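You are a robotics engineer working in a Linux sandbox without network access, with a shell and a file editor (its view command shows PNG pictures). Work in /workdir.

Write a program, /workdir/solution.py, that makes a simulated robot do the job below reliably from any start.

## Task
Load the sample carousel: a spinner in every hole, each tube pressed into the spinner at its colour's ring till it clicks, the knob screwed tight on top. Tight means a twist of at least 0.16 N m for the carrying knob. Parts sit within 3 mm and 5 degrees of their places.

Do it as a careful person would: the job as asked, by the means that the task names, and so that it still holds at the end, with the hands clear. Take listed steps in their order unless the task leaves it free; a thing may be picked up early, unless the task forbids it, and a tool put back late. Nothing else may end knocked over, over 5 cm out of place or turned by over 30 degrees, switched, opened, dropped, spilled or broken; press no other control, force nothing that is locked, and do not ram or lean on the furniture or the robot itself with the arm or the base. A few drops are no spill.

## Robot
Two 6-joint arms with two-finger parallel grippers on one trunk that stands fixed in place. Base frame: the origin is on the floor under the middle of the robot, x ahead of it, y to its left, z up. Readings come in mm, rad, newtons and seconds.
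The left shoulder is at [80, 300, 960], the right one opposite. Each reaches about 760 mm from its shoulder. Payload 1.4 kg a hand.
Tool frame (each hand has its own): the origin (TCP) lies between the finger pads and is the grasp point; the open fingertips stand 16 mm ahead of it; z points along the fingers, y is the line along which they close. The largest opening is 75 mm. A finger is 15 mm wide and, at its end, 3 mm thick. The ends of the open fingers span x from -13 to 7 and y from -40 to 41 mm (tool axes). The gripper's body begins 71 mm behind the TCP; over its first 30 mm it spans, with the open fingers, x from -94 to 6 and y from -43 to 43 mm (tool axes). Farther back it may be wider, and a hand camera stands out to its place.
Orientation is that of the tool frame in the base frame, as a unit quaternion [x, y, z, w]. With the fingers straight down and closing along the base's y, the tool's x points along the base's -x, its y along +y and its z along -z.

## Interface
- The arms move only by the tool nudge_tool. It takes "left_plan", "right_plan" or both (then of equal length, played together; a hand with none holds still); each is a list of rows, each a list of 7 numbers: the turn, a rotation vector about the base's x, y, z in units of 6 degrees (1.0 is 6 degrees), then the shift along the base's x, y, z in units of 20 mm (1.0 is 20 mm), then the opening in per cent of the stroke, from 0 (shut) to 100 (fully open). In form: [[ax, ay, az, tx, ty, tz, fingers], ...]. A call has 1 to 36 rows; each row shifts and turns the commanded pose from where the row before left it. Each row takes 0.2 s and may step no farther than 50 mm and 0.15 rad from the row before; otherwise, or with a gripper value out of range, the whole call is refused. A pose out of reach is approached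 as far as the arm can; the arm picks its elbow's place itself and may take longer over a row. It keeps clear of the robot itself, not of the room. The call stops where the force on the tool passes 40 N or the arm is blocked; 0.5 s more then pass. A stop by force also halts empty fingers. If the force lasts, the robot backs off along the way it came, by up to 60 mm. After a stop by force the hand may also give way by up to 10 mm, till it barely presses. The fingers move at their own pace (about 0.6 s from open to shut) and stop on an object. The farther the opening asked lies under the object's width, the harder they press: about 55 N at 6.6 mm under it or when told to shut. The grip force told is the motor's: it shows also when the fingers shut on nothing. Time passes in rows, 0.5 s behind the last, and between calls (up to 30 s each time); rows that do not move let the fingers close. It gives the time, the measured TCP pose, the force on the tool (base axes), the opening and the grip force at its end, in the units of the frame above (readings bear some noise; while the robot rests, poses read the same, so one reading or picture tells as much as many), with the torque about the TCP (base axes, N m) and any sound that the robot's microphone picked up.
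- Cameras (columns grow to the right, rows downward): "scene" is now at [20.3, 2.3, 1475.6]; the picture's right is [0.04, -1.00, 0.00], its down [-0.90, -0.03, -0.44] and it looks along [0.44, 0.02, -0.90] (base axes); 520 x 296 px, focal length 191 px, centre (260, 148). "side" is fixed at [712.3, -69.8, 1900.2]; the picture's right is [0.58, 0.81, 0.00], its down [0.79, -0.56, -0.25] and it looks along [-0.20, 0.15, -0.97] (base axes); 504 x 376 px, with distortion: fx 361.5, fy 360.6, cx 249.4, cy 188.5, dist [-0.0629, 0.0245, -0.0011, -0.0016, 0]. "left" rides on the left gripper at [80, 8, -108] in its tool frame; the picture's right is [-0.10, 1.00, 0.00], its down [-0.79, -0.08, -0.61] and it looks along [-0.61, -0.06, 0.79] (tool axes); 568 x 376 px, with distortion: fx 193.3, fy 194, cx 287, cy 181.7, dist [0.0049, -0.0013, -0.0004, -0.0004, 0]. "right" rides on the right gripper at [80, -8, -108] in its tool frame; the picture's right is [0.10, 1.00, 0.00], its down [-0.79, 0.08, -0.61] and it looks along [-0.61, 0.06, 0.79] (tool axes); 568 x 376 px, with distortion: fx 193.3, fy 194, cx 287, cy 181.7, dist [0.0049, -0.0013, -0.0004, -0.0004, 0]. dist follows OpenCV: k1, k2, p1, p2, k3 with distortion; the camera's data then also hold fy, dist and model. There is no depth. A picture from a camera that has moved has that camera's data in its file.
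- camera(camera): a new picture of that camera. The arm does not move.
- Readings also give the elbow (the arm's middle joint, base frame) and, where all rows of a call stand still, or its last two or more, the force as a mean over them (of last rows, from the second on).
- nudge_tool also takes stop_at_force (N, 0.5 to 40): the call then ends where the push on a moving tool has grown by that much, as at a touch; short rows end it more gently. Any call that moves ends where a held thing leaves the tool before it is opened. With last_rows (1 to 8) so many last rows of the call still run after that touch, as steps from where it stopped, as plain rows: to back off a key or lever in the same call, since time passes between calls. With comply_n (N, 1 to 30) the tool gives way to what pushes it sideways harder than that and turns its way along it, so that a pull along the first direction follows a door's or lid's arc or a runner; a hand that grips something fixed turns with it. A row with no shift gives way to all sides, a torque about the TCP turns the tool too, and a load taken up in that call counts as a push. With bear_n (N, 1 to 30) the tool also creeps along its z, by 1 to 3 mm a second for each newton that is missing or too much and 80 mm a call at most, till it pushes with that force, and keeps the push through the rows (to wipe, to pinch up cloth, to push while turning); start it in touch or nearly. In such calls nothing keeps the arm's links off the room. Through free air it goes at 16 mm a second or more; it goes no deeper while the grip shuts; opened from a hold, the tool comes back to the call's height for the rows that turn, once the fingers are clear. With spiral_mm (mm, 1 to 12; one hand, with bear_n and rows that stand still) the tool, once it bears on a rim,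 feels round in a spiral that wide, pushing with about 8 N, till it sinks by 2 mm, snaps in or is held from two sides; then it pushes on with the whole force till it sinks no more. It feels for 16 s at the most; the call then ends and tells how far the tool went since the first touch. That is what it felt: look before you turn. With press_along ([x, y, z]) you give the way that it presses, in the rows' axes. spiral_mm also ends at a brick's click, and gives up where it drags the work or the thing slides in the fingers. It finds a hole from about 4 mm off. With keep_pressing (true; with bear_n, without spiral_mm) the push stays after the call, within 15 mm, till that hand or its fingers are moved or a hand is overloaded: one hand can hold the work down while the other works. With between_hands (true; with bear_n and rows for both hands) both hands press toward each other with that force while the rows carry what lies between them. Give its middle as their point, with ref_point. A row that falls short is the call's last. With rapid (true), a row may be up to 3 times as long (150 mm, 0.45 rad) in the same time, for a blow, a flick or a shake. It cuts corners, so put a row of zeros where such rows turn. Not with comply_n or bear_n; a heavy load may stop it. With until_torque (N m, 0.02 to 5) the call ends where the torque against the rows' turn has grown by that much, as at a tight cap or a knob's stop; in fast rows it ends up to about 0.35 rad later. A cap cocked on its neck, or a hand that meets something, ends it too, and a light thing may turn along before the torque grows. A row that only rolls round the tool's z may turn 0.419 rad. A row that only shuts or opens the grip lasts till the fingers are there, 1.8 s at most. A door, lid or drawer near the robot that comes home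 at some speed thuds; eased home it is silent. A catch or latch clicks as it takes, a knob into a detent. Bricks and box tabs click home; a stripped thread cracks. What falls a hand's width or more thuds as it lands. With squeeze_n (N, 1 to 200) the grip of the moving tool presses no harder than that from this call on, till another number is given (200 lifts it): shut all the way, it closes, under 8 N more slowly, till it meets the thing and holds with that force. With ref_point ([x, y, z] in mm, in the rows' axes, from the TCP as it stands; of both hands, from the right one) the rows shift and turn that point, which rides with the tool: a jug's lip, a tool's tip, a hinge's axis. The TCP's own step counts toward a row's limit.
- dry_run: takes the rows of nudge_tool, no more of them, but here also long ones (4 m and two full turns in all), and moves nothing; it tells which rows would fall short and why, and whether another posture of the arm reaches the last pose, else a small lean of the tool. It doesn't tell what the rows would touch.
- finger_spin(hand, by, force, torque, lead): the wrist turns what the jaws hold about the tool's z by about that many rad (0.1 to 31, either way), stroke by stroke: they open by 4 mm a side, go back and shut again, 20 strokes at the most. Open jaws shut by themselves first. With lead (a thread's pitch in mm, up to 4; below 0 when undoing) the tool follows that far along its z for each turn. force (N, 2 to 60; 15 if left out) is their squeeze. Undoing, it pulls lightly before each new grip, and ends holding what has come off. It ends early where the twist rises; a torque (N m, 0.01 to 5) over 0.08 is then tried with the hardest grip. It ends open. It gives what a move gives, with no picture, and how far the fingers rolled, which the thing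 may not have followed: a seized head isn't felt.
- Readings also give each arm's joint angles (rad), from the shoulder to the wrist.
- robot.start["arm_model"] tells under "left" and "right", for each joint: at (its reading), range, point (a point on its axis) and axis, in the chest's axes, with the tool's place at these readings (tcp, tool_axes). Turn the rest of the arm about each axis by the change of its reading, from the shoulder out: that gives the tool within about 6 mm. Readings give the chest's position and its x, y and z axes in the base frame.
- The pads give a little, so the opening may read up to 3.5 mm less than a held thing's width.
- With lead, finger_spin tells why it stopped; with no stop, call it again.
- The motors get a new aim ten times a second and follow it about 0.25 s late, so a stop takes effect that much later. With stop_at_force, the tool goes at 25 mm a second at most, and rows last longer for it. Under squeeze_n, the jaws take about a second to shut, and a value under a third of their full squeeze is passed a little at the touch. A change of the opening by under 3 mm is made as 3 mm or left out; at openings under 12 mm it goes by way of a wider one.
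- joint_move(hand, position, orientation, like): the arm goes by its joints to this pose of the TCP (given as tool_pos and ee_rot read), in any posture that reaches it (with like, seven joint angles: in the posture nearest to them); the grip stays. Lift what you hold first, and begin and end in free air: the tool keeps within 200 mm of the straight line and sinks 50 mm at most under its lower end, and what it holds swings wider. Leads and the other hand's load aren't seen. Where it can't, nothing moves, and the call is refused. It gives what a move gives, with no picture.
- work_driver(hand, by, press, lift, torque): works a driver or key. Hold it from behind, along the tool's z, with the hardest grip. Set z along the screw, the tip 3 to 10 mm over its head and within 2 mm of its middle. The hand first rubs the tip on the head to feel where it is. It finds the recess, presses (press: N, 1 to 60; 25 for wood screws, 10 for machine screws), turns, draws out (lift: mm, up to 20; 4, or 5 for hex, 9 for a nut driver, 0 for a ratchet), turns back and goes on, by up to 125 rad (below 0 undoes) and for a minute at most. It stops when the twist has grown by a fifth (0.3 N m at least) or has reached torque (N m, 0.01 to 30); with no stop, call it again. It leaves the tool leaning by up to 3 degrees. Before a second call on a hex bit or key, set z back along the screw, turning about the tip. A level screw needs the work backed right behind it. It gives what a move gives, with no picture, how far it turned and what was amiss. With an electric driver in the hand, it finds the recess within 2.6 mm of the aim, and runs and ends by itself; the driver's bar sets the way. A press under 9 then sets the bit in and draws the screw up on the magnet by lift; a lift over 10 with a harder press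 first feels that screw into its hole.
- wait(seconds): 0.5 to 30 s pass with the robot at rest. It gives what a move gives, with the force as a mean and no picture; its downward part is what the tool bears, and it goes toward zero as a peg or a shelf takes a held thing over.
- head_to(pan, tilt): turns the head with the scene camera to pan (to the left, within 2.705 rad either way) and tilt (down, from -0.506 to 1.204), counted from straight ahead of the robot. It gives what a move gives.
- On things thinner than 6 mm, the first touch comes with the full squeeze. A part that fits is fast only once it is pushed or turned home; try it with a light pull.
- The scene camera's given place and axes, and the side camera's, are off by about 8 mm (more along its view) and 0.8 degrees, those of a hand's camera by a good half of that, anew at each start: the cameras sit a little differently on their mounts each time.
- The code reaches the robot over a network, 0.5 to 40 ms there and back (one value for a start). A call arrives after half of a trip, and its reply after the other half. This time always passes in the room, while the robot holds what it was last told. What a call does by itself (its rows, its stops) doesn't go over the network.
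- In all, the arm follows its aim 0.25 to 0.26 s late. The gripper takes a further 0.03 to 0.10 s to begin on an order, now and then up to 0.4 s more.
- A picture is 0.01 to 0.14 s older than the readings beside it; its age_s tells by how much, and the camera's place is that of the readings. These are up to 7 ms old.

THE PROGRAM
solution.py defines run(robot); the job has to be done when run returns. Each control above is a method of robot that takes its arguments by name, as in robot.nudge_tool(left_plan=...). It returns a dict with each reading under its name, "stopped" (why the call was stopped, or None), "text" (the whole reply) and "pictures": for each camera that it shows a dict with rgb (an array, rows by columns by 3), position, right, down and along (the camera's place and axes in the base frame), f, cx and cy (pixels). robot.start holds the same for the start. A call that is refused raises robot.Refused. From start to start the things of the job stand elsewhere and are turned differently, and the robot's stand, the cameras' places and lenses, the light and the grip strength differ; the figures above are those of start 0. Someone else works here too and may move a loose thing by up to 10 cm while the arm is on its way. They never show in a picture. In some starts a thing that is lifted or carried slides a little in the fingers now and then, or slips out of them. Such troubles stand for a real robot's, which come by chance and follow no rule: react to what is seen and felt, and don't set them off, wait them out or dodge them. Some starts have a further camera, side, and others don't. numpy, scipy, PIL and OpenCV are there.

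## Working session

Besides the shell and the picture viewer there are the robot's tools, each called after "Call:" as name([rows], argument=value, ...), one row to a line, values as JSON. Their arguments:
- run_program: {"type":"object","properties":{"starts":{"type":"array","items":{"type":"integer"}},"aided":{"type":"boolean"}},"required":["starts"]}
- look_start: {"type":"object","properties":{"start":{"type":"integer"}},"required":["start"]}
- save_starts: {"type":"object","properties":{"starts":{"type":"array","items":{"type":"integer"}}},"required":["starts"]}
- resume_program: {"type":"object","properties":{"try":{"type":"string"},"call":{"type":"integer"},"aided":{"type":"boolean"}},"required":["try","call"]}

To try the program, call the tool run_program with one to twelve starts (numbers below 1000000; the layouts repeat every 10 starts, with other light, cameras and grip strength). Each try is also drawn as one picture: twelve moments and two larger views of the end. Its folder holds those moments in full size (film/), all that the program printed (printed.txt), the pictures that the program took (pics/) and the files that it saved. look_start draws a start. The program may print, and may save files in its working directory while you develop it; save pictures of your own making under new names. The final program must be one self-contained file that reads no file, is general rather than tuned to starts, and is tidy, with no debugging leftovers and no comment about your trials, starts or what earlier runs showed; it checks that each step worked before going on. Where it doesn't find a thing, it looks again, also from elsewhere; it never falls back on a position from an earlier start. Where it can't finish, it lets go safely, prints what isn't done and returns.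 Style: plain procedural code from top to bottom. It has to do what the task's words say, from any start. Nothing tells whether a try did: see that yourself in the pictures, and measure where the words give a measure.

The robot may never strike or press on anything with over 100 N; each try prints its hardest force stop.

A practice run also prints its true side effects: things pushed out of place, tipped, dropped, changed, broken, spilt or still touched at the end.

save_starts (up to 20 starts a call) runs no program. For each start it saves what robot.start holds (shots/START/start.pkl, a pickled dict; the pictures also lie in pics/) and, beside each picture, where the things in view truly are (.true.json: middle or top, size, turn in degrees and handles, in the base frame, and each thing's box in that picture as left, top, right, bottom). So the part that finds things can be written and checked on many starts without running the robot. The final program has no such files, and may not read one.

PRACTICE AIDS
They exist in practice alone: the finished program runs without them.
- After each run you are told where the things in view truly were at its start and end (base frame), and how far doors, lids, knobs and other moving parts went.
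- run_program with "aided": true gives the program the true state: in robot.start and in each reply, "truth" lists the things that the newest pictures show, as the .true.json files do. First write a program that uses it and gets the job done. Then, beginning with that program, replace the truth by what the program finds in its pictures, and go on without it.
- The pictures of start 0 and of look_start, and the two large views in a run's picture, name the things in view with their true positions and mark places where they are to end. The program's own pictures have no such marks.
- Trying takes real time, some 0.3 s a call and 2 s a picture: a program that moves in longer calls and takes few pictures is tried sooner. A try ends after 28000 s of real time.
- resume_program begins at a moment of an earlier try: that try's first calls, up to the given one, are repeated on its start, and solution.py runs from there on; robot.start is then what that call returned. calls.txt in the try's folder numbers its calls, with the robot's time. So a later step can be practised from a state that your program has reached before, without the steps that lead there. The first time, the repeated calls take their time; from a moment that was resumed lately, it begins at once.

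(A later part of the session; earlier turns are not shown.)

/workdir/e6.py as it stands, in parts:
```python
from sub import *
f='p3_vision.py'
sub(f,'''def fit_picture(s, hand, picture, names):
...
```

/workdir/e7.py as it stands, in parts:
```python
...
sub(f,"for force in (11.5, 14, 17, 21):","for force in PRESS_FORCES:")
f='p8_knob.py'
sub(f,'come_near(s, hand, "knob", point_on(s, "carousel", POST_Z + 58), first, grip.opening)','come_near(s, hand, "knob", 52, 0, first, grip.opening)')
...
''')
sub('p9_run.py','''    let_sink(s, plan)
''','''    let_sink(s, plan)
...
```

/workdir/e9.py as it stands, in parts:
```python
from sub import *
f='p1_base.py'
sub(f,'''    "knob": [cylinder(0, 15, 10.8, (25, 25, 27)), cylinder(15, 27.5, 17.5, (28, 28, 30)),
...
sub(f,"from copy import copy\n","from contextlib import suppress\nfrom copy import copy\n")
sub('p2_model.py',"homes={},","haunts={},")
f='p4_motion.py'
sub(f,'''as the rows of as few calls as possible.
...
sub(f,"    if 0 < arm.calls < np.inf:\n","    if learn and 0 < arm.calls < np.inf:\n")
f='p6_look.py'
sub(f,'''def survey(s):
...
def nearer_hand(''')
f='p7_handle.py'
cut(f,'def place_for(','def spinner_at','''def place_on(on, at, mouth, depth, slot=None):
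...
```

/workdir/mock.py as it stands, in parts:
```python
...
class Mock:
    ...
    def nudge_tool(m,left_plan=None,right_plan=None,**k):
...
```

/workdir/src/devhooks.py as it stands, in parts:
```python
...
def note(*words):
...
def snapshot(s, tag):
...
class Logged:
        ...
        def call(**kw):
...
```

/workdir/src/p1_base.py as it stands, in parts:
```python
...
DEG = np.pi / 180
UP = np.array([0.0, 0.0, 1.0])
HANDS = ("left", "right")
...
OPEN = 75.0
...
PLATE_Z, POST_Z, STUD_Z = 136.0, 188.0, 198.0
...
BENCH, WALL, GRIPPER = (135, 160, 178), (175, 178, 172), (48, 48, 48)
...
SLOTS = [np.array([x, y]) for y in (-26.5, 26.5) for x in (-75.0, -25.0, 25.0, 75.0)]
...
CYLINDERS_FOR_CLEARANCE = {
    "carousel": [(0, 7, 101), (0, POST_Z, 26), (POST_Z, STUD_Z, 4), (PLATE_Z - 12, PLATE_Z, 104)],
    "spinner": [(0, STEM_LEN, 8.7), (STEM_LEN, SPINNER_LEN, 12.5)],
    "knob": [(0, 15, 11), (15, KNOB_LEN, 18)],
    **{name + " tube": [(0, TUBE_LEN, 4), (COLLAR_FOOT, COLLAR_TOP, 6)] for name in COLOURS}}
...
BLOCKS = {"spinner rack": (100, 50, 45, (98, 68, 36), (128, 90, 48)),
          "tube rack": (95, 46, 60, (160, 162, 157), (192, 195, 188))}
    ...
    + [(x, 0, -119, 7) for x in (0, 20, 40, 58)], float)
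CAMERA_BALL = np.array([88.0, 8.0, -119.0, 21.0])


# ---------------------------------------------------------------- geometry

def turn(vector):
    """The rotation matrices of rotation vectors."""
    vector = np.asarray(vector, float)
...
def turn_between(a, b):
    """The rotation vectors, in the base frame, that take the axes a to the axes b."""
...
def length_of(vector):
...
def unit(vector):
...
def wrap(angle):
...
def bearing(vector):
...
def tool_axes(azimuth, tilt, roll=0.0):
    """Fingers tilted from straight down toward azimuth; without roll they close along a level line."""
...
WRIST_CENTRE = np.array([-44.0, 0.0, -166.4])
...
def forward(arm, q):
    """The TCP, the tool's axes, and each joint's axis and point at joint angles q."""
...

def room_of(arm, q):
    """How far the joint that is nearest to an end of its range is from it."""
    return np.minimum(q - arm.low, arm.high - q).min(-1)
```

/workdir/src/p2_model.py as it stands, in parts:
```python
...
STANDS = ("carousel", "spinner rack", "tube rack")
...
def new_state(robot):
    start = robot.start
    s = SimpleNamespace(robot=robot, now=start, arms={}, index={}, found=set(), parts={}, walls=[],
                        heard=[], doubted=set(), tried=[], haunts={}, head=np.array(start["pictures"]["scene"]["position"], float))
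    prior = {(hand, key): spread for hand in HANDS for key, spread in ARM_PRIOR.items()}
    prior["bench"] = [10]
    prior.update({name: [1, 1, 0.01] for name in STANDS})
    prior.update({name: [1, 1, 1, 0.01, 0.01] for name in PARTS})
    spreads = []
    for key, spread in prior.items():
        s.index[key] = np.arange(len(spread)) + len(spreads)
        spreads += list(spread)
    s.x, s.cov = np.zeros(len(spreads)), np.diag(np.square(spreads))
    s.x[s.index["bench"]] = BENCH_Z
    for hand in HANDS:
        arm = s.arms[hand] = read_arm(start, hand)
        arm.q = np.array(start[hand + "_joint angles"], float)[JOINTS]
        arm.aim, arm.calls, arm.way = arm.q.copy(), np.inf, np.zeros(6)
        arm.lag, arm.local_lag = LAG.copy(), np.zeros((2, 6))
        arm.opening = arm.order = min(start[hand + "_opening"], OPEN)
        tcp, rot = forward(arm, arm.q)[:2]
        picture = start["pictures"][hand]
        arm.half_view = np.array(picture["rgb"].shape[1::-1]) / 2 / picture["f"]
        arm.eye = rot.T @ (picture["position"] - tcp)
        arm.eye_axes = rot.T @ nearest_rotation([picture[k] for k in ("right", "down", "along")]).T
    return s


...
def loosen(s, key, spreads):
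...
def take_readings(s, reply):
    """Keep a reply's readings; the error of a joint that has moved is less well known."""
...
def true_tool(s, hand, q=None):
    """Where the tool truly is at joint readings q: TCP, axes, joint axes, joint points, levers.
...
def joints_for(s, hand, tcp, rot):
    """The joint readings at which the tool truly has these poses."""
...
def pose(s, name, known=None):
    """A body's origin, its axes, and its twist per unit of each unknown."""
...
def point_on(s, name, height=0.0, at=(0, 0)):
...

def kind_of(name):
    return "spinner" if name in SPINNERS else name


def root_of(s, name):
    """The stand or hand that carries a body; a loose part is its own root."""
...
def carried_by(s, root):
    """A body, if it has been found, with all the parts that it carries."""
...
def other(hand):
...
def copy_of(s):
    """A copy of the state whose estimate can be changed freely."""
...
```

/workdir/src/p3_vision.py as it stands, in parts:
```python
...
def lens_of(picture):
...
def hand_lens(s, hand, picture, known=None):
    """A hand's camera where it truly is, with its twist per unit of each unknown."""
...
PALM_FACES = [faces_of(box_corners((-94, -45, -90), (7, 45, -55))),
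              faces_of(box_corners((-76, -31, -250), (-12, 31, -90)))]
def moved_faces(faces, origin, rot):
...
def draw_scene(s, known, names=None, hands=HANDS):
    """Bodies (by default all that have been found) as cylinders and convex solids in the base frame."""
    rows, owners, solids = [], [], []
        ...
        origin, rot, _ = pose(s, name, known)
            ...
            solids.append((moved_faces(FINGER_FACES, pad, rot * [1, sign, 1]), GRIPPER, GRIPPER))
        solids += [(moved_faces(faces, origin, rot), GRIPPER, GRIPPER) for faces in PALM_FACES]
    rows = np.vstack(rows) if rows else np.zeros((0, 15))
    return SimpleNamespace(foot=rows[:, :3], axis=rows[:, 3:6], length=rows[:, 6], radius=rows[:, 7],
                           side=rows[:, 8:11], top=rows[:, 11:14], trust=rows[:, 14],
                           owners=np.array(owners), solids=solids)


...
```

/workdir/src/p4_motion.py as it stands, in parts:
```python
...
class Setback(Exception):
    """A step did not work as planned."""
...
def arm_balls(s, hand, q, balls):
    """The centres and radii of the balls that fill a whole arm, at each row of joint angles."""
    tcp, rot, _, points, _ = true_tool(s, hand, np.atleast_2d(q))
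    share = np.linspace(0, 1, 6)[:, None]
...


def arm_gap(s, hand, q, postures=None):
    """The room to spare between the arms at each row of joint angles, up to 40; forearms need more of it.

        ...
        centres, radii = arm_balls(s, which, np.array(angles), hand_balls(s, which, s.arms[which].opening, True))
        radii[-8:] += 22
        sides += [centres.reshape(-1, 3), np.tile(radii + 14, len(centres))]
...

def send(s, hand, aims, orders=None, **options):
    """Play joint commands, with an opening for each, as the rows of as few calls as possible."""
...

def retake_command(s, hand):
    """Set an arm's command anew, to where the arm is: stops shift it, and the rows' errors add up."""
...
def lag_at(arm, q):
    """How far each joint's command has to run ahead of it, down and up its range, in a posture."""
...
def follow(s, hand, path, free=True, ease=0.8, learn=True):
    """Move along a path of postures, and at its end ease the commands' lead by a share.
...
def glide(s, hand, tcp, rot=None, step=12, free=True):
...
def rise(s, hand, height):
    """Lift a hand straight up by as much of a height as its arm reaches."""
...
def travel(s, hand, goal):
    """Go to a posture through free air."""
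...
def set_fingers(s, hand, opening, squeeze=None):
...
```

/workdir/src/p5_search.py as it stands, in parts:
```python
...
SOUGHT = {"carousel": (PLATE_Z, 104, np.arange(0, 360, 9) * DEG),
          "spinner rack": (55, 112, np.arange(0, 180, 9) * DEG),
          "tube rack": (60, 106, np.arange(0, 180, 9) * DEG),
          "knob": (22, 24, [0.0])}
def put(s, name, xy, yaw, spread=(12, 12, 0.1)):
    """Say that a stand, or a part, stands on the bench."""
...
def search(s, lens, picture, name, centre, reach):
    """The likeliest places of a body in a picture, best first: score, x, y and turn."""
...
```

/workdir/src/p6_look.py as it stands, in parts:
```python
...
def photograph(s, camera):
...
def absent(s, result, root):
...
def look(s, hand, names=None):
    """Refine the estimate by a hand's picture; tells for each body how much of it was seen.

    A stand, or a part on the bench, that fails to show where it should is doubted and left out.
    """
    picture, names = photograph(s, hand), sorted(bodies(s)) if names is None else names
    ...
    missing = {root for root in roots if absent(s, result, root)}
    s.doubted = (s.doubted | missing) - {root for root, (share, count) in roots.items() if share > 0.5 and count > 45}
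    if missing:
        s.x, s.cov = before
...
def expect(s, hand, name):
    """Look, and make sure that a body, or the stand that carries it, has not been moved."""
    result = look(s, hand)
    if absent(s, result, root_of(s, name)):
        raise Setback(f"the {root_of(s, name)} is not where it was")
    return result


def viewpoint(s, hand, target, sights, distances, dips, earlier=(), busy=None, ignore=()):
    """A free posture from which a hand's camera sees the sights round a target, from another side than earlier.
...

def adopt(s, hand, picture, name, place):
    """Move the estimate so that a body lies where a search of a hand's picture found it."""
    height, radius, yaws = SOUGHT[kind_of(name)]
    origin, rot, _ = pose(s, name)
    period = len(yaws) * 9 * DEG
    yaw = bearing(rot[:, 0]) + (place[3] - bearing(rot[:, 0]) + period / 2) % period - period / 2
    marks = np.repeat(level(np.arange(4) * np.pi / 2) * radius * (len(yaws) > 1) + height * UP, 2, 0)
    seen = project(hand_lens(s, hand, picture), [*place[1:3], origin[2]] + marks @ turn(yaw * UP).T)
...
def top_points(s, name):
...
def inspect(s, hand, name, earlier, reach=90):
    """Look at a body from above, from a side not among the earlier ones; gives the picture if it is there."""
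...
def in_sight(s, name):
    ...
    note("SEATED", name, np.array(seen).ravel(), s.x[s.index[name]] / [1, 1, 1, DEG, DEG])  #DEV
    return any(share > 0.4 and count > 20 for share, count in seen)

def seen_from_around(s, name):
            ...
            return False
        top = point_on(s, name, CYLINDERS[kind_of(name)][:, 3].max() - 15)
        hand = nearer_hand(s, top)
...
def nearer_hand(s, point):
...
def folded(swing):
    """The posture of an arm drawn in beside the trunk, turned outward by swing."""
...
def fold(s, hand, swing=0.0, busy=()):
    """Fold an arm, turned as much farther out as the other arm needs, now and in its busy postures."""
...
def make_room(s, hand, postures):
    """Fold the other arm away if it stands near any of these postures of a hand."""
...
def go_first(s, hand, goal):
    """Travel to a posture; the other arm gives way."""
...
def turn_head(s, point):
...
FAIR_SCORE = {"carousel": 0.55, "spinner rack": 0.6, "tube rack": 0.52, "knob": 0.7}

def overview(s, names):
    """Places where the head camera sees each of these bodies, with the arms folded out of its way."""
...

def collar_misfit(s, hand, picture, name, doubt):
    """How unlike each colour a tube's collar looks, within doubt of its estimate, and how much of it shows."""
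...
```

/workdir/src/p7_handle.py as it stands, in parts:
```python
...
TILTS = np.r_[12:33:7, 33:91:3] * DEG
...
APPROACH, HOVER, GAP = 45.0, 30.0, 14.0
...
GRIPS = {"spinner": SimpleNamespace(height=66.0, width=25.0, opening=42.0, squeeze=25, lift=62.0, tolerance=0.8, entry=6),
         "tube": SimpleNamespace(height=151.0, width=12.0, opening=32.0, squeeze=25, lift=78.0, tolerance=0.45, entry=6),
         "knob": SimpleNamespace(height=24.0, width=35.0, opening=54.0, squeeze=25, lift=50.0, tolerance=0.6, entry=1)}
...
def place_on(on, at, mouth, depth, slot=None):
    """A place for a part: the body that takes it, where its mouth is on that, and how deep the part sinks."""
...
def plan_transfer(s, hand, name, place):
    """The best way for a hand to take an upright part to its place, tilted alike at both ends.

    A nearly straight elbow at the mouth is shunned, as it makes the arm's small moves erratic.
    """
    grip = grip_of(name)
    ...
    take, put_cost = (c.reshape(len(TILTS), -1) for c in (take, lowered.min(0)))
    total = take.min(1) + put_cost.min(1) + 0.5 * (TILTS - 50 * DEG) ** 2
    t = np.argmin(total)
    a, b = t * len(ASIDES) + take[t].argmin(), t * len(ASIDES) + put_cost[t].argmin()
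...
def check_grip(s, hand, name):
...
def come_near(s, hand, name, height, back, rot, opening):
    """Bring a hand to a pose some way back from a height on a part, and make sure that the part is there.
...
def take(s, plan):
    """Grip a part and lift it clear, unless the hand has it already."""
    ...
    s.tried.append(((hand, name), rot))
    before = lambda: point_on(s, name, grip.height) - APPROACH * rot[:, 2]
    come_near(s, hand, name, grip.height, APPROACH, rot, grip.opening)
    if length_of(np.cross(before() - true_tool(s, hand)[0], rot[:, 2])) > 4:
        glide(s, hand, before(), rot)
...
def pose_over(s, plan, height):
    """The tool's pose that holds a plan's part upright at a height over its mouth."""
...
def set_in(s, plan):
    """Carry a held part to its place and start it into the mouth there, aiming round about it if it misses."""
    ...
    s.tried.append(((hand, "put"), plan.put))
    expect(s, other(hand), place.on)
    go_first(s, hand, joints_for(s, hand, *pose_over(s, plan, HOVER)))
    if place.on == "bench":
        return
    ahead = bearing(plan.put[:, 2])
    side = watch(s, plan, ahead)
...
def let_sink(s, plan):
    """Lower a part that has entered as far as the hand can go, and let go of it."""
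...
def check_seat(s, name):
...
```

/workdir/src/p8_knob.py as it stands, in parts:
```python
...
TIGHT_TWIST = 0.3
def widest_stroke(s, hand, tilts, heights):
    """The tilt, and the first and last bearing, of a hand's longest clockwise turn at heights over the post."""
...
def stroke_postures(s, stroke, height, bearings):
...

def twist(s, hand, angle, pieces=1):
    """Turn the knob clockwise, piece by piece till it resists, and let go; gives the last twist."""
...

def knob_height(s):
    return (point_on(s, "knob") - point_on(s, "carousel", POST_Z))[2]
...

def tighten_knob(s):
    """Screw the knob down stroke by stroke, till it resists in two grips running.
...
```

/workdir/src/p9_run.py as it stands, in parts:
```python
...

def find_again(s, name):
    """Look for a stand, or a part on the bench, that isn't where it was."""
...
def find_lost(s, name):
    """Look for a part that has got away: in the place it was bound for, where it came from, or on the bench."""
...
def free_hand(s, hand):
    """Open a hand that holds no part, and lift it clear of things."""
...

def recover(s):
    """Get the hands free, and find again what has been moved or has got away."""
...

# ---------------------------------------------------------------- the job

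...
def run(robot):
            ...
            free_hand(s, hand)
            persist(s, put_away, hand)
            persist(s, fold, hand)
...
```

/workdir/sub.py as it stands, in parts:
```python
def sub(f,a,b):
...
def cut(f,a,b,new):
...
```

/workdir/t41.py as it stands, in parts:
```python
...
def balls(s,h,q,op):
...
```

View /workdir/v/ov.png

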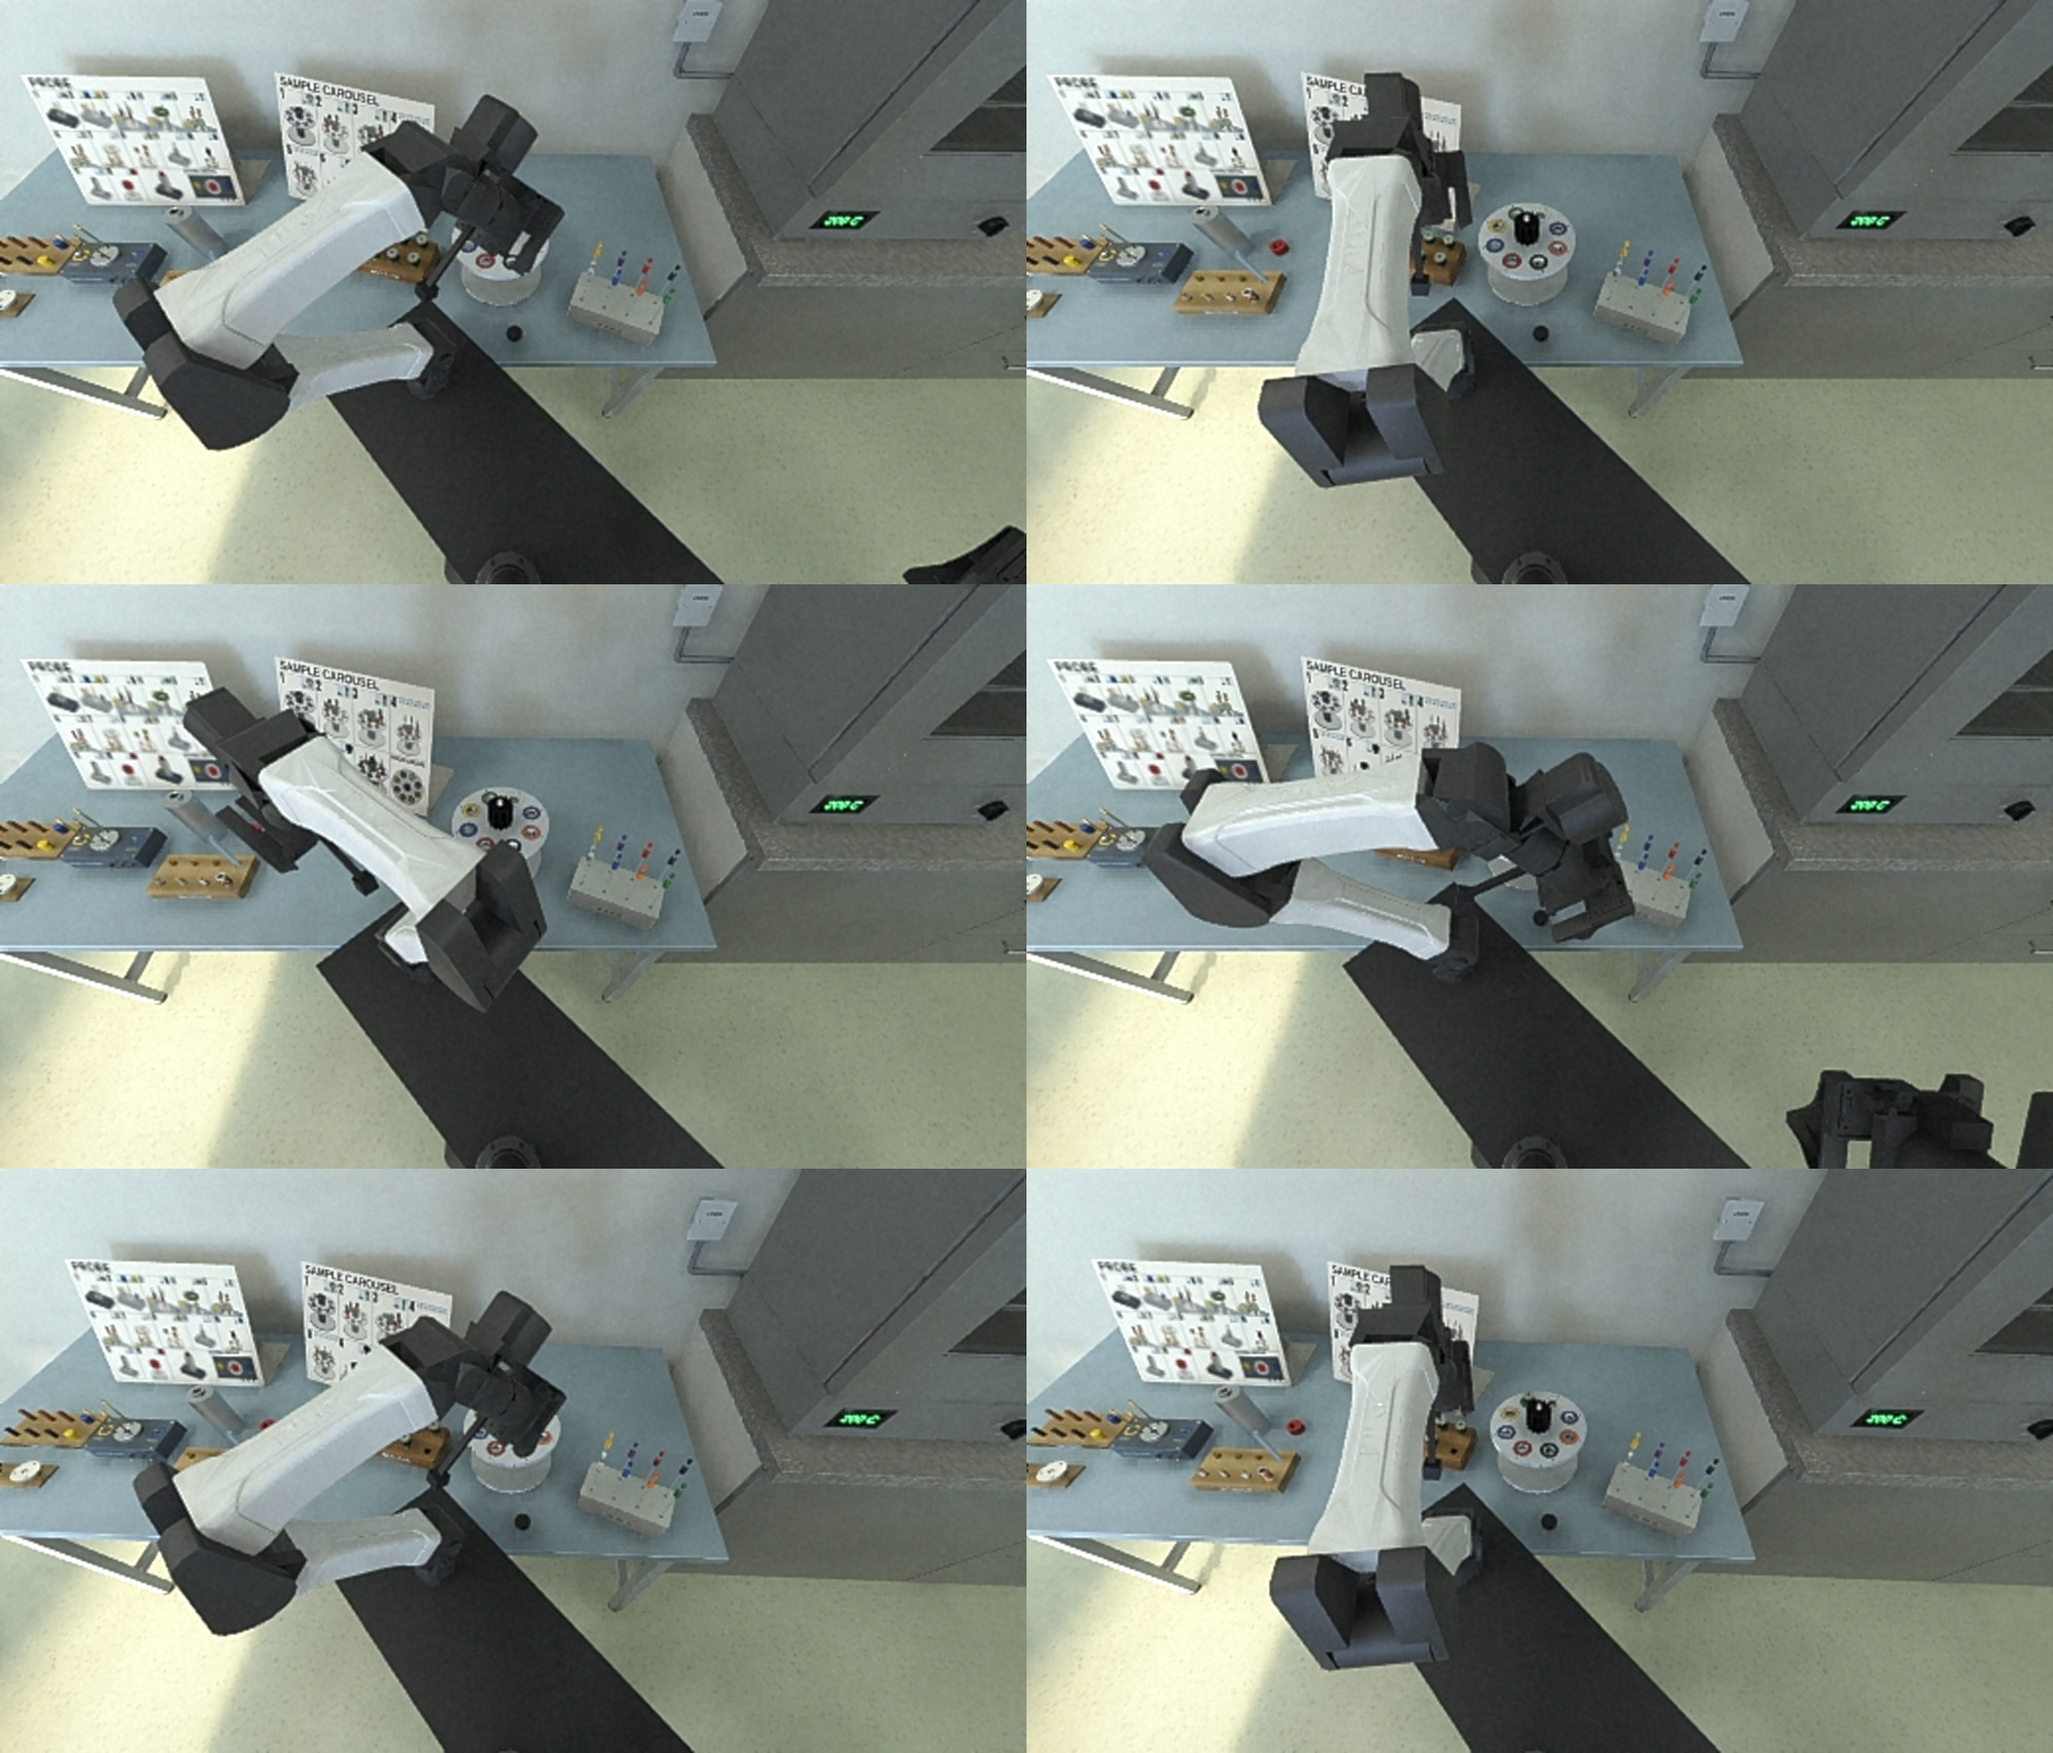

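```bash
cd /workdir && cat runs/02*/log.txt | grep -o "row [0-9]*: [^;]*;" | sed 's/row [0-9]*: //' | sort | uniq -c; python - <<'EOF'
import glob,re,numpy as np
np.set_printoptions(precision=1,suppress=True,linewidth=200)
for f in sorted(glob.glob('runs/02[25]*/log.txt')):
    out=[];name=None;first=True
    for l in open(f):
        if ' PLAN ' in l: name=l.split(' PLAN ')[1][:4];first=True
        elif 'line up' in l and first:
            v=np.array(re.search(r'in hand \[([^\]]*)\]',l).group(1).split(),float);first=False
            if abs(v[4])>3 or abs(v[0])>3 or abs(v[2])>3: out.append('%s(%.0f,%.0f,%.0f°)'%(name,v[0],v[2],v[4]))
    if out: print(f[5:17],' '.join(out))
EOF
```

```text
      1 the arm can't take that pose from this posture;
     54 the arm is stretched;
     31 the arm would meet the other arm;
     17 the arm would meet the robot's body;
022_start30/ spin(-3,1,-4°) spin(-1,0,-3°) spin(-2,1,-3°) spin(-4,1,-5°)
022_start31/ spin(-0,1,-3°) spin(-3,2,-5°) spin(-1,2,-3°) red (5,1,2°)
022_start32/ spin(-0,1,-4°) spin(-1,1,-4°) spin(0,1,-4°) spin(1,0,-3°) spin(-2,1,-4°)
022_start33/ spin(-3,-3,-1°) spin(-3,1,-4°) spin(-3,1,-4°) spin(-3,1,-4°)
022_start34/ spin(-3,1,-4°)
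022_start35/ spin(-0,1,-3°) spin(-2,1,-5°) spin(-4,1,-5°) spin(-0,0,-3°) spin(-3,1,-4°)
022_start38/ spin(-4,1,-4°)
025_start50/ spin(-3,1,-5°) spin(-2,1,-3°) spin(-3,1,-5°) whit(5,-0,4°) oran(4,1,2°)
025_start51/ spin(-2,1,-3°) spin(-2,1,-4°)
025_start52/ spin(-1,1,-4°) spin(-0,1,-3°) spin(-1,1,-3°) spin(0,1,-3°) spin(-1,0,-4°)
025_start53/ spin(-3,0,-3°) spin(-1,1,-3°) spin(-1,1,-3°) spin(-2,1,-4°) spin(-2,1,-4°)
025_start54/ spin(-4,-1,-6°) spin(-5,-1,-7°)
025_start56/ spin(2,2,-4°) spin(-1,1,-4°) spin(-4,1,-6°)
025_start57/ spin(-2,-5,2°) spin(-1,1,-3°) spin(-2,0,-4°) spin(-3,1,-3°)
025_start58/ spin(-3,1,-4°)
025_start59/ spin(-1,1,-4°)
025_start61/ spin(-4,1,-5°) spin(-1,1,-3°) spin(-1,1,-3°) spin(-1,1,-4°) spin(-3,1,-5°)
025_start66/ spin(-4,1,-4°) spin(-1,1,-4°) spin(-1,0,-3°) spin(-1,0,-4°)
```

```bash
cd /workdir && cat > ed.py <<'EOF'
from sub import *
# ---- arm shape
sub('p1_base.py','''CAMERA_BALL = np.array([88.0, 8.0, -119.0, 21.0])
''','''CAMERA_BALL = np.array([88.0, 8.0, -119.0, 21.0])
# Balls that fill an arm: the two of its nodes between which each lies, how far along, and its radius.
ARM_BALLS = np.array([(1, 0, 0.2, 42), (1, 0, 0.4, 42), (1, 3, 0, 48), (1, 3, 0.2, 42), (1, 3, 0.4, 36), (1, 3, 0.6, 36),
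                      (1, 3, 0.8, 36), (1, 3, 1, 40), (2, 3, 0, 48), (2, 3, 0.25, 40), (2, 3, 0.5, 36), (4, 5, 0.65, 52)])
# The radius and colour of the arm from each node to the next.
ARM_LINKS = ((36, WALL), (45, GRIPPER), (32, WALL), (36, GRIPPER), (36, GRIPPER))
''')
sub('p1_base.py','''def room_of(arm, q):''','''def arm_nodes(tcp, rot, axes, points):
    """An arm's shoulder, elbow, the raised heel of its forearm, both wrist joints, and the top of the wrist's motor."""
    shoulder, elbow, wrist = np.moveaxis(points[..., 1:4, :], -2, 0)
    ahead, across, centre = unit(wrist - elbow), axes[..., 1, :], tcp + rot @ WRIST_CENTRE
    return np.stack([shoulder, elbow, elbow + 14 * ahead + 58 * np.cross(ahead, across), wrist, centre,
                     centre + 95 * np.cross(unit(centre - wrist), across)], -2)


def room_of(arm, q):''')
cut('p4_motion.py','''    tcp, rot, _, points, _ = true_tool(s, hand, np.atleast_2d(q))''','''def arm_gap(''','''    tcp, rot, axes, points, _ = true_tool(s, hand, np.atleast_2d(q))
    start, end = arm_nodes(tcp, rot, axes, points)[:, ARM_BALLS[:, :2].T.astype(int)].swapaxes(0, 1)
    centres = [tcp[:, None] + balls[:, :3] @ rot.swapaxes(1, 2), start + ARM_BALLS[:, 2:3] * (end - start)]
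    return np.concatenate(centres, 1), np.concatenate([balls[:, 3], ARM_BALLS[:, 3]])


''')
sub('p4_motion.py',"radii[-8:] += 22","radii[-len(ARM_BALLS):] += 6")
sub('p4_motion.py',"up to 40; forearms need more of it.","up to 40; links need more of it than hands.")
sub('p3_vision.py','''        solids += [(moved_faces(faces, origin, rot), GRIPPER, GRIPPER) for faces in PALM_FACES]
''','''        solids += [(moved_faces(faces, origin, rot), GRIPPER, GRIPPER) for faces in PALM_FACES]
        nodes = arm_nodes(*true_tool(s, hand)[:4])
        for a, b, (radius, colour) in zip(nodes, nodes[1:], ARM_LINKS):
            rows.append([*a, *unit(b - a), length_of(b - a), radius, *colour, *colour, 0])
            owners.append(hand)
''')
sub('p3_vision.py','''    """Bodies (by default all that have been found) as cylinders''','''    """Bodies (by default all that have been found) and arms as cylinders''')
# ---- sending
cut('p4_motion.py','''def send(s, hand''','''def retake_command(''','''def spaced(arm, a, b):
    """Postures that lead from a to b in steps short enough for the rows of a call."""
    tcp, rot = forward(arm, np.array([a, b]))[:2]
    count = int(max(length_of(tcp[1] - tcp[0]) / 45, length_of(turn_between(*rot)) / 0.135)) + 1
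    stops = np.linspace(a, b, count + 1)
    return [b] if count == 1 else [q for pair in zip(stops, stops[1:]) for q in spaced(arm, *pair)]


def send(s, hand, aims, orders=None, **options):
    """Play joint commands, with an opening for each, as the rows of as few calls as possible."""
    arm = s.arms[hand]
    orders = [arm.order] * len(aims) if orders is None else orders
    path, openings = [arm.aim], []
    for aim, order in zip(aims, orders):
        steps = spaced(arm, path[-1], aim)
        path += steps
        openings += [np.clip(order / OPEN * 100, 0, 100)] * len(steps)
    tcp, rot = forward(arm, np.array(path))[:2]
    rows = np.column_stack([turn_between(rot[:-1], rot[1:]) / (6 * DEG), np.diff(tcp, axis=0) / 20,
                            openings]).round(6)
    arm.aim, arm.order = path[-1], orders[-1]
    for part in np.array_split(rows, -(-len(rows) // 36)):
        try:
            reply = s.robot.nudge_tool(**{hand + "_plan": part.tolist()}, **options)
        except s.robot.Refused as refusal:
            retake_command(s, hand)
            raise Setback(f"a move of the {hand} arm was refused: {refusal}") from None
        take_readings(s, reply)
        arm.calls += 1
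        if reply["stopped"] or "out of reach" in reply["text"]:
            retake_command(s, hand)
            if reply["stopped"] or "meet the other arm" in reply["text"]:
                raise Setback(f"the {hand} arm stopped: {reply['stopped'] or 'the other arm was in its way'}")
            return


''')
# ---- looking
sub('p6_look.py','''    A stand, or a part on the bench, that fails to show where it should is doubted and left out.
''','''    A stand, or a part on the bench, that fails to show where it should is left out, and doubted
    unless it is an empty rack.
''')
sub('p6_look.py','''    s.doubted = (s.doubted | missing) - {root for root, (share, count) in roots.items() if share > 0.5 and count > 45}
''','''    s.doubted |= {root for root in missing if root not in BLOCKS or carried_by(s, root) != [root]}
    s.doubted -= {root for root, (share, count) in roots.items() if share > 0.5 and count > 45}
''')
sub('p6_look.py','''    result = look(s, hand)
    if absent(s, result, root_of(s, name)):
        raise Setback(f"the {root_of(s, name)} is not where it was")
    return result
''','''    root = root_of(s, name)
    if absent(s, look(s, hand), root):
        s.doubted.add(root)
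        raise Setback(f"the {root} is not where it was")
''')
sub('p6_look.py','''def adopt(s, hand, picture, name, place):
    """Move the estimate so that a body lies where a search of a hand's picture found it."""
    height, radius, yaws = SOUGHT[kind_of(name)]
    origin, rot, _ = pose(s, name)
    period = len(yaws) * 9 * DEG
    yaw = bearing(rot[:, 0]) + (place[3] - bearing(rot[:, 0]) + period / 2) % period - period / 2
''','''def nearest_yaw(s, name, yaw):
    """Of the turns at which a body's shape looks as it does at yaw, the one nearest to its estimate."""
    period, known = len(SOUGHT[kind_of(name)][2]) * 9 * DEG, bearing(pose(s, name)[1][:, 0])
    return known + (yaw - known + period / 2) % period - period / 2


def adopt(s, hand, picture, name, place):
    """Move the estimate so that a body lies where a search of a hand's picture found it."""
    height, radius, yaws = SOUGHT[kind_of(name)]
    origin, yaw = point_on(s, name), nearest_yaw(s, name, place[3])
''')
sub('p6_look.py',"    return any(share > 0.4 and count > 20 for share, count in seen)","    return any(share > 0.4 and share * count > 14 for share, count in seen)")
sub('p6_look.py',"CYLINDERS[kind_of(name)][:, 3].max() - 15)","max(high for _, high, _ in CYLINDERS_FOR_CLEARANCE[kind_of(name)]) - 15)")
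cut('p6_look.py','''def overview(s, names):''','''def collar_misfit(''','''def ranked(s, name, places):
    """The distinct ones among a body's places, best first; one that has just been checked in vain counts for less."""
    failed = [xy for key, xy in s.tried if key == ("sought", name)]
    places = sorted(((score - 0.25 * sum(length_of(xy - [x, y]) < 40 for xy in failed), x, y, yaw)
                     for score, x, y, yaw in places), reverse=True)
    return [a for k, a in enumerate(places) if all(length_of(np.subtract(a, b)[1:3]) > 40 for b in places[:k])]


def overview(s, names):
    """Places where each of these bodies seems to be, seen by the head and then by the hands, with the arms folded."""
    found, places, unsure = {name: [] for name in names}, {}, names
    for swing in (0.0, 0.9, 1.7, -0.7):
        for hand in HANDS:
            fold(s, hand, swing)
        turn_head(s, s.middle)
        for camera in ("scene", *HANDS):
            picture = photograph(s, camera)
            lens = hand_lens(s, camera, picture) if camera in HANDS else lens_of(picture)
            for name in unsure:
                found[name] += search(s, lens, picture, name, s.middle, 500)
                places[name] = ranked(s, name, found[name])
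                note("overview", camera, name, np.array(places[name][:2]).ravel())  #DEV
            unsure = [name for name in names if not places[name] or places[name][0][0] < FAIR_SCORE[kind_of(name)]]
            if not unsure:
                return places
    return places


def confirm(s, name, places):
    """Check the places of a body with a hand's camera till it is found; gives two views of it."""
    for score, x, y, yaw in places[:3]:
        put(s, name, [x, y], nearest_yaw(s, name, yaw))
        hand, earlier, views = nearer_hand(s, point_on(s, name)), [], []
        fold(s, other(hand))
        with suppress(Setback):
            for _ in range(7 if score > 0.9 * FAIR_SCORE[kind_of(name)] else 3):
                picture = inspect(s, hand, name, earlier)
                if picture:
                    views.append((copy_of(s), hand, picture))
                if len(views) == 2:
                    return views
        s.tried.append((("sought", name), np.array([x, y])))
    raise Setback(f"the {name} was not found")


''')
# ---- planning
sub('p7_handle.py','''    A nearly straight elbow at the mouth is shunned, as it makes the arm's small moves erratic.
''','''    A nearly straight elbow at the mouth is shunned, as it makes the arm's small moves erratic, and
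    so is a tilt that would no longer do if the part swung a little in the fingers.
''')
sub('p7_handle.py','''    total = take.min(1) + put_cost.min(1) + 0.5 * (TILTS - 50 * DEG) ** 2
''','''    swung = np.where(np.abs(TILTS[:, None] - TILTS) < 6.5 * DEG, put_cost.min(1), 0).max(1)
    total = take.min(1) + 0.7 * put_cost.min(1) + 0.3 * np.minimum(swung, 6) + 0.5 * (TILTS - 50 * DEG) ** 2
''')
sub('p7_handle.py','''    before = lambda: point_on(s, name, grip.height) - APPROACH * rot[:, 2]
''','''    before = lambda: point_on(s, name, grip.height) - APPROACH * rot[:, 2]
    make_room(s, hand, joints_for(s, hand, point_on(s, name, grip.height) + np.outer([0, grip.lift], UP), rot))
''')
sub('p7_handle.py','''    expect(s, other(hand), place.on)
    go_first(s, hand, joints_for(s, hand, *pose_over(s, plan, HOVER)))
    if place.on == "bench":
        return
''','''    if place.on != "bench":
        expect(s, other(hand), place.on)
    go_first(s, hand, joints_for(s, hand, *pose_over(s, plan, HOVER)))
    if place.on == "bench":
        return
''')
EOF
cat sub.py; python ed.py
```

```text
def sub(f,a,b):
    p=open('/workdir/src/'+f).read();assert p.count(a)>=1,(f,a);open('/workdir/src/'+f,'w').write(p.replace(a,b))
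def cut(f,a,b,new):
    "replace from marker a up to (not including) marker b"
    p=open('/workdir/src/'+f).read();i=p.index(a);j=p.index(b,i+1) if b else len(p);open('/workdir/src/'+f,'w').write(p[:i]+new+p[j:])
```

```bash
cd /workdir && cat > ed.py <<'EOF'
from sub import *
sub('p6_look.py','''    period, known = len(SOUGHT[kind_of(name)][2]) * 9 * DEG, bearing(pose(s, name)[1][:, 0])
''','''    period, known = len(SOUGHT[kind_of(name)][2]) * 9 * DEG, yaw_of(s, name) if name in STANDS else 0
''')
sub('p2_model.py','''def kind_of(name):''','''def yaw_of(s, stand):
    return s.x[s.index[stand][2]]


def kind_of(name):''')
sub('p2_model.py','''heard=[], doubted=set(), tried=[], haunts={}, head=np.array(start["pictures"]["scene"]["position"], float))''',
'''heard=[], doubted=set(), tried=[], haunts={}, resisted=0,
                        head=np.array(start["pictures"]["scene"]["position"], float))''')
cut('p8_knob.py','''def twist(s, hand''','''def knob_height(''','''def carousel_turn(s, watcher):
    """How far the carousel has turned clockwise, by the camera of a hand that stands still."""
    before = yaw_of(s, "carousel")
    loosen(s, "carousel", [2.5, 2.5, 0.05])
    look(s, watcher)
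    return before - yaw_of(s, "carousel")


def twist(s, hand, angle, pieces=1):
    """Turn the knob clockwise, piece by piece, and let go; tells whether it resisted.

    A knob that takes the carousel along with it resists too, whatever twist is read.
    """
    arm, stud = s.arms[hand], point_on(s, "carousel", STUD_Z)
    tcp, rot = true_tool(s, hand)[:2]
    shares = np.linspace(0, 1, pieces * (int(angle / pieces / (7 * DEG)) + 1) + 1)[1:]
    turns, dragged = turn(np.outer(-shares * angle, UP)), 0
    for path in np.split(joints_for(s, hand, stud + turns @ (tcp - stud) - np.outer(shares, UP), turns @ rot), pieces):
        follow(s, hand, path[:max(np.cumprod(room_of(arm, path) > -0.05).sum(), 1)], free=False, ease=0, learn=False)
        torque = s.now[hand + "_wrist_torque"][2]
        dragged += carousel_turn(s, other(hand))
        note("piece", s.now[hand + "_wrist_torque"], "F", s.now[hand + "_ft_force"], "dragged", dragged / DEG, s.x[s.index["carousel"]][:2], "open", arm.opening, "short", forward(arm, path[-1])[0] - forward(arm, arm.q)[0], (path[-1] - arm.q) / DEG)  #DEV
        resisted = torque > TIGHT_TWIST or dragged > 2.5 * DEG
        if resisted:
            break
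    send(s, hand, [arm.q + lag_at(arm, arm.q).mean(0)] * 2)
    set_fingers(s, hand, GRIPS["knob"].opening)
    return resisted


''')
cut('p8_knob.py','''def tighten_knob(s):''',None,'''def oversee(s, watcher, busy):
    """Set a hand's camera where it sees the whole carousel, clear of the other arm's busy postures."""
    sights = top_points(s, "carousel")
    set_fingers(s, watcher, OPEN)
    travel(s, watcher, viewpoint(s, watcher, sights.mean(0), sights, [320, 380, 450, 550], np.array([28, 18, 38, 48]) * DEG,
                                 busy=[*busy, s.arms[other(watcher)].q], ignore=carried_by(s, "carousel"))[0])
    expect(s, watcher, "carousel")


def screw_down(s, stroke):
    """Turn the knob stroke by stroke, till it resists in two grips running.

    Till it is nearly down, the grip is so light that it would slip rather than force the thread.
    """
    hand, grip, first = stroke.hand, GRIPS["knob"], tool_axes(stroke.first, stroke.tilt)
    height = lambda: knob_height(s) + grip.height
    sweep, postures = stroke.first - stroke.last, stroke_postures(s, stroke, height(), (stroke.first, stroke.last))
    note("TIGHTEN", hand, stroke.tilt / DEG, sweep / DEG)  #DEV
    s.tried.append(((hand, "stroke"), first))
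    fold(s, other(hand), busy=postures)
    come_near(s, hand, "knob", 52, 0, first, grip.opening)
    oversee(s, other(hand), postures)
    for count in range(int(9 * 2 * np.pi / sweep)):
        loosen(s, "knob", [0.05, 0.05, 0.5, 0.001, 0.001])
        look(s, other(hand))
        expect(s, hand, "knob")
        for _ in range(3):
            centre = point_on(s, "carousel", POST_Z + height())
            if length_of(centre - true_tool(s, hand)[0]) > 3.5:
                glide(s, hand, centre, first, step=8)
        nearly_down = knob_height(s) < 2.5 or count * sweep > 5 * 2 * np.pi
        set_fingers(s, hand, 0, 26 if nearly_down else 12)
        check_grip(s, hand, "knob")
        resisted = twist(s, hand, sweep, int(sweep / (18 * DEG)) if nearly_down else 1)
        s.resisted = s.resisted + 1 if resisted and nearly_down else 0
        note("STROKE", "height", knob_height(s), "resisted", resisted, "carousel", s.x[s.index["carousel"]] / [1, 1, DEG])  #DEV
        if s.resisted == 2:
            return rise(s, hand, 30)
        if s.arms[hand].calls > 8:
            retake_command(s, hand)
        gone = wrap(stroke.first - bearing(true_tool(s, hand)[1][:, 2]))
        follow(s, hand, stroke_postures(s, stroke, height(), (stroke.first - gone, stroke.first))[1:])
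    raise Setback("the knob did not come tight")


def tighten_knob(s):
    """Screw the knob tight, and make sure that it then sits on the post."""
    if s.resisted < 2:
        strokes = [widest_stroke(s, hand, TILTS[::2], (20, 50)) for hand in HANDS]
        if not any(strokes):
            raise Setback("no hand can turn the knob")
        screw_down(s, max(filter(None, strokes), key=lambda stroke: stroke.merit))
    loosen(s, "knob", [0.05, 0.05, 0.5, 0.001, 0.001])
    check_seat(s, "knob")
    note("KNOB", knob_height(s))  #DEV
    if knob_height(s) > 2.5:
        raise Setback("the knob sticks before it is down")
''')
cut('p9_run.py','''def recover(s):''','''# ---------------------------------------------------------------- the job''','''def resting_places(s, name):
    """Where a part in a hand can be put back: the free slots of its rack, or its spot on the bench."""
    home = s.haunts[name][1]
    if home.on not in BLOCKS:
        return [home]
    taken = [part.at[:2] for part in s.parts.values() if part.on == home.on]
    return [place_on(home.on, slot, home.mouth, home.depth) for slot in SLOTS
            if all(length_of(slot - at) > 1 for at in taken)]


def put_back(s, hand):
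    """Take the part in a hand back to where it came from."""
    for name in carried_by(s, hand):
        plan = min((plan_transfer(s, hand, name, place) for place in resting_places(s, name)), key=lambda plan: plan.cost)
        note("PUT BACK", name, plan.place.at, plan.cost, plan.tilt / DEG, plan.depth)  #DEV
        if not np.isfinite(plan.cost):
            raise Setback(f"the {name} cannot be put back")
        s.haunts[name] = s.haunts[name][0], plan.place
        set_in(s, plan)
        let_sink(s, plan)
        check_seat(s, name)


def recover(s):
    """Get the hands free and apart, and find again what has been moved or has got away.

    A part that lies in the fingers so that it can hardly be set in is put back, to be taken anew.
    """
    for hand in HANDS:
        free_hand(s, hand)
    for hand in sorted(HANDS, key=lambda hand: len(carried_by(s, hand))):
        if arm_gap(s, hand, s.arms[hand].q)[0] < 0:
            fold(s, hand)
    for name in sorted(s.doubted):
        find_again(s, name)
    for name in sorted(s.haunts.keys() - s.parts.keys()):
        find_lost(s, name)
    for hand in HANDS:
        if any(plan_transfer(s, hand, name, s.haunts[name][0]).cost > 6 for name in carried_by(s, hand)):
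            put_back(s, hand)


def persist(s, step, *arguments):
    """Do a step, and after a setback take stock and try it again in another way."""
    s.tried = []
    for attempt in range(TRIES):
        try:
            if attempt or s.doubted:
                recover(s)
            return step(s, *arguments)
        except Setback as setback:
            note("SETBACK", step.__name__, arguments, setback, "\\n" + _tb.format_exc())  #DEV
            snapshot(s, "setback")  #DEV
            if attempt == TRIES - 1:
                raise


''')
sub('p9_run.py','''def find_again(s, name):''','''TRIES = 8


def find_again(s, name):''')
sub('p9_run.py','persist(s, put_away, hand)','persist(s, put_back, hand)')
EOF
python ed.py; cat mock.py
```

```text
"offline logic test: ideal vision, backlash-type friction"
from t5 import *
import os
class Mock:
    class Refused(Exception): pass
    def __init__(m,s):
        m.s=s; m.start=s.now; m.q={h:s.arms[h].q.copy() for h in M.HANDS}; m.cmd={h:M.forward(s.arms[h],s.arms[h].q)[:2] for h in M.HANDS}
        m.open={h:75. for h in M.HANDS}; m.n=0; m.rows=0; m.turned=0; m.grip={h:None for h in M.HANDS}; m.mingap=99
    def reply(m,**k):
        m.n+=1;o=dict(text='',stopped=None,**k)
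        for h in M.HANDS:
            o[h+'_joint angles']=np.insert(m.q[h],2,0); o[h+'_opening']=m.open[h]; o[h+'_grip_force']=0; o[h+'_ft_force']=[0,0,0]
            o[h+'_wrist_torque']=[0,0,0.4*(m.turned>5*6.28)]
        return o
    def joint_move(m,hand,position,like,orientation):
        m.cmd[hand]=M.forward(m.s.arms[hand],np.delete(like,2))[:2]; return m.reply()
    def nudge_tool(m,left_plan=None,right_plan=None,**k):
        h='left' if left_plan else 'right';s=m.s;arm=s.arms[h];rows=np.array(left_plan or right_plan);m.rows+=len(rows)
        assert len(rows)<=36 and M.length_of(rows[:,3:6]).max()<=2.5 and M.length_of(rows[:,:3]).max()*6*M.DEG<=.15
        tcp,rot=m.cmd[h];extra={}
        for r in rows:
            tcp=tcp+20*r[3:6];rot=M.turn(r[:3]*6*M.DEG)@rot
            c=M.inverse(arm,tcp,rot)
            if M.length_of(M.forward(arm,c)[0]-tcp)>3: print('OUT OF REACH',h,tcp)
            m.cmd[h]=tcp,rot;lag=M.lag_at(types.SimpleNamespace(**{**vars(arm),'lag':M.LAG,'local_lag':0}),m.q[h])
            q=np.clip(m.q[h],c-lag[1],c-lag[0]);g=m.grip[h]
            if g and g in M.TUBES and s.parts[g].on in M.SPINNERS: extra['heard']='snap'
            elif g=='knob' and s.parts[g].on=='carousel':
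                d=-M.wrap(M.bearing(M.forward(arm,q)[1][:,2])-M.bearing(M.forward(arm,m.q[h])[1][:,2]));m.turned+=d;m.q[h]=q
                s.x[s.index['knob'][2]]=max(-7.7,-m.turned/6.28*1.6)
            else: m.q[h]=q
            want=r[6]*.75
            if want<1 and m.grip[h]: pass
            elif want<1:
                p=M.true_tool(s,h,m.q[h])[0];near=[(99,None)]
                for n in s.parts:
                    o,ax,_=M.pose(s,n);z=(p-o)@ax[:,2]
                    if 0<z<(185 if n in M.TUBES else 78): near.append((M.length_of(p-o-z*ax[:,2]),n))
                d,n=min(near);m.grip[h]=n if d<8 else None;m.open[h]=M.grip_of(n).width if d<8 else 0
            else: m.open[h]=want;m.grip[h]=None
        return m.reply(**extra)
    def head_to(m,**k): return m.reply()
M.photograph=lambda s,c:(setattr(s.robot,'n',s.robot.n+1),None)[1]
M.fit_picture=lambda s,h,p,names,*a:{n:(.8,60) for n in names}
M.fit_glass=lambda *a:100
def scene(k,dx=0,dy=0):
    s=mk(k);s.robot=Mock(s);s.x[s.index['carousel'][:2]]+=[dx,dy]
    c=M.point_on(s,'carousel');s.middle=c
    back=M.unit(np.cross(M.point_on(s,'spinner rack')-M.point_on(s,'tube rack'),M.UP));back*=np.sign(back@c)
    s.walls.append([*-back,back@c+150])
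    M.put(s,'knob',{0:(416,97),1:(438,95),3:(402,132),6:(456,-12),8:(423,30),9:(267,285)}.get(k,(c-175*back)[:2]),0)
    for h,arm in s.arms.items(): M.follow(s,h,M.between(arm.q,arm.q-[0,.4,0,0,0,0],25)); M.fold(s,h)
    return s
if __name__=='__main__':
    M.Logged=lambda r:r; M.survey=M.lift_hands=lambda s:None
    for a in sys.argv[1:]:
        t=time.time();s=scene(*map(int,a.split(',')));M.new_state=(lambda f:lambda r:s if r is s.robot else f(r))(M.new_state)
        M.run(s.robot);print(a,'calls',s.robot.n,'rows',s.robot.rows,'%.0fs'%(time.time()-t),flush=True)
```

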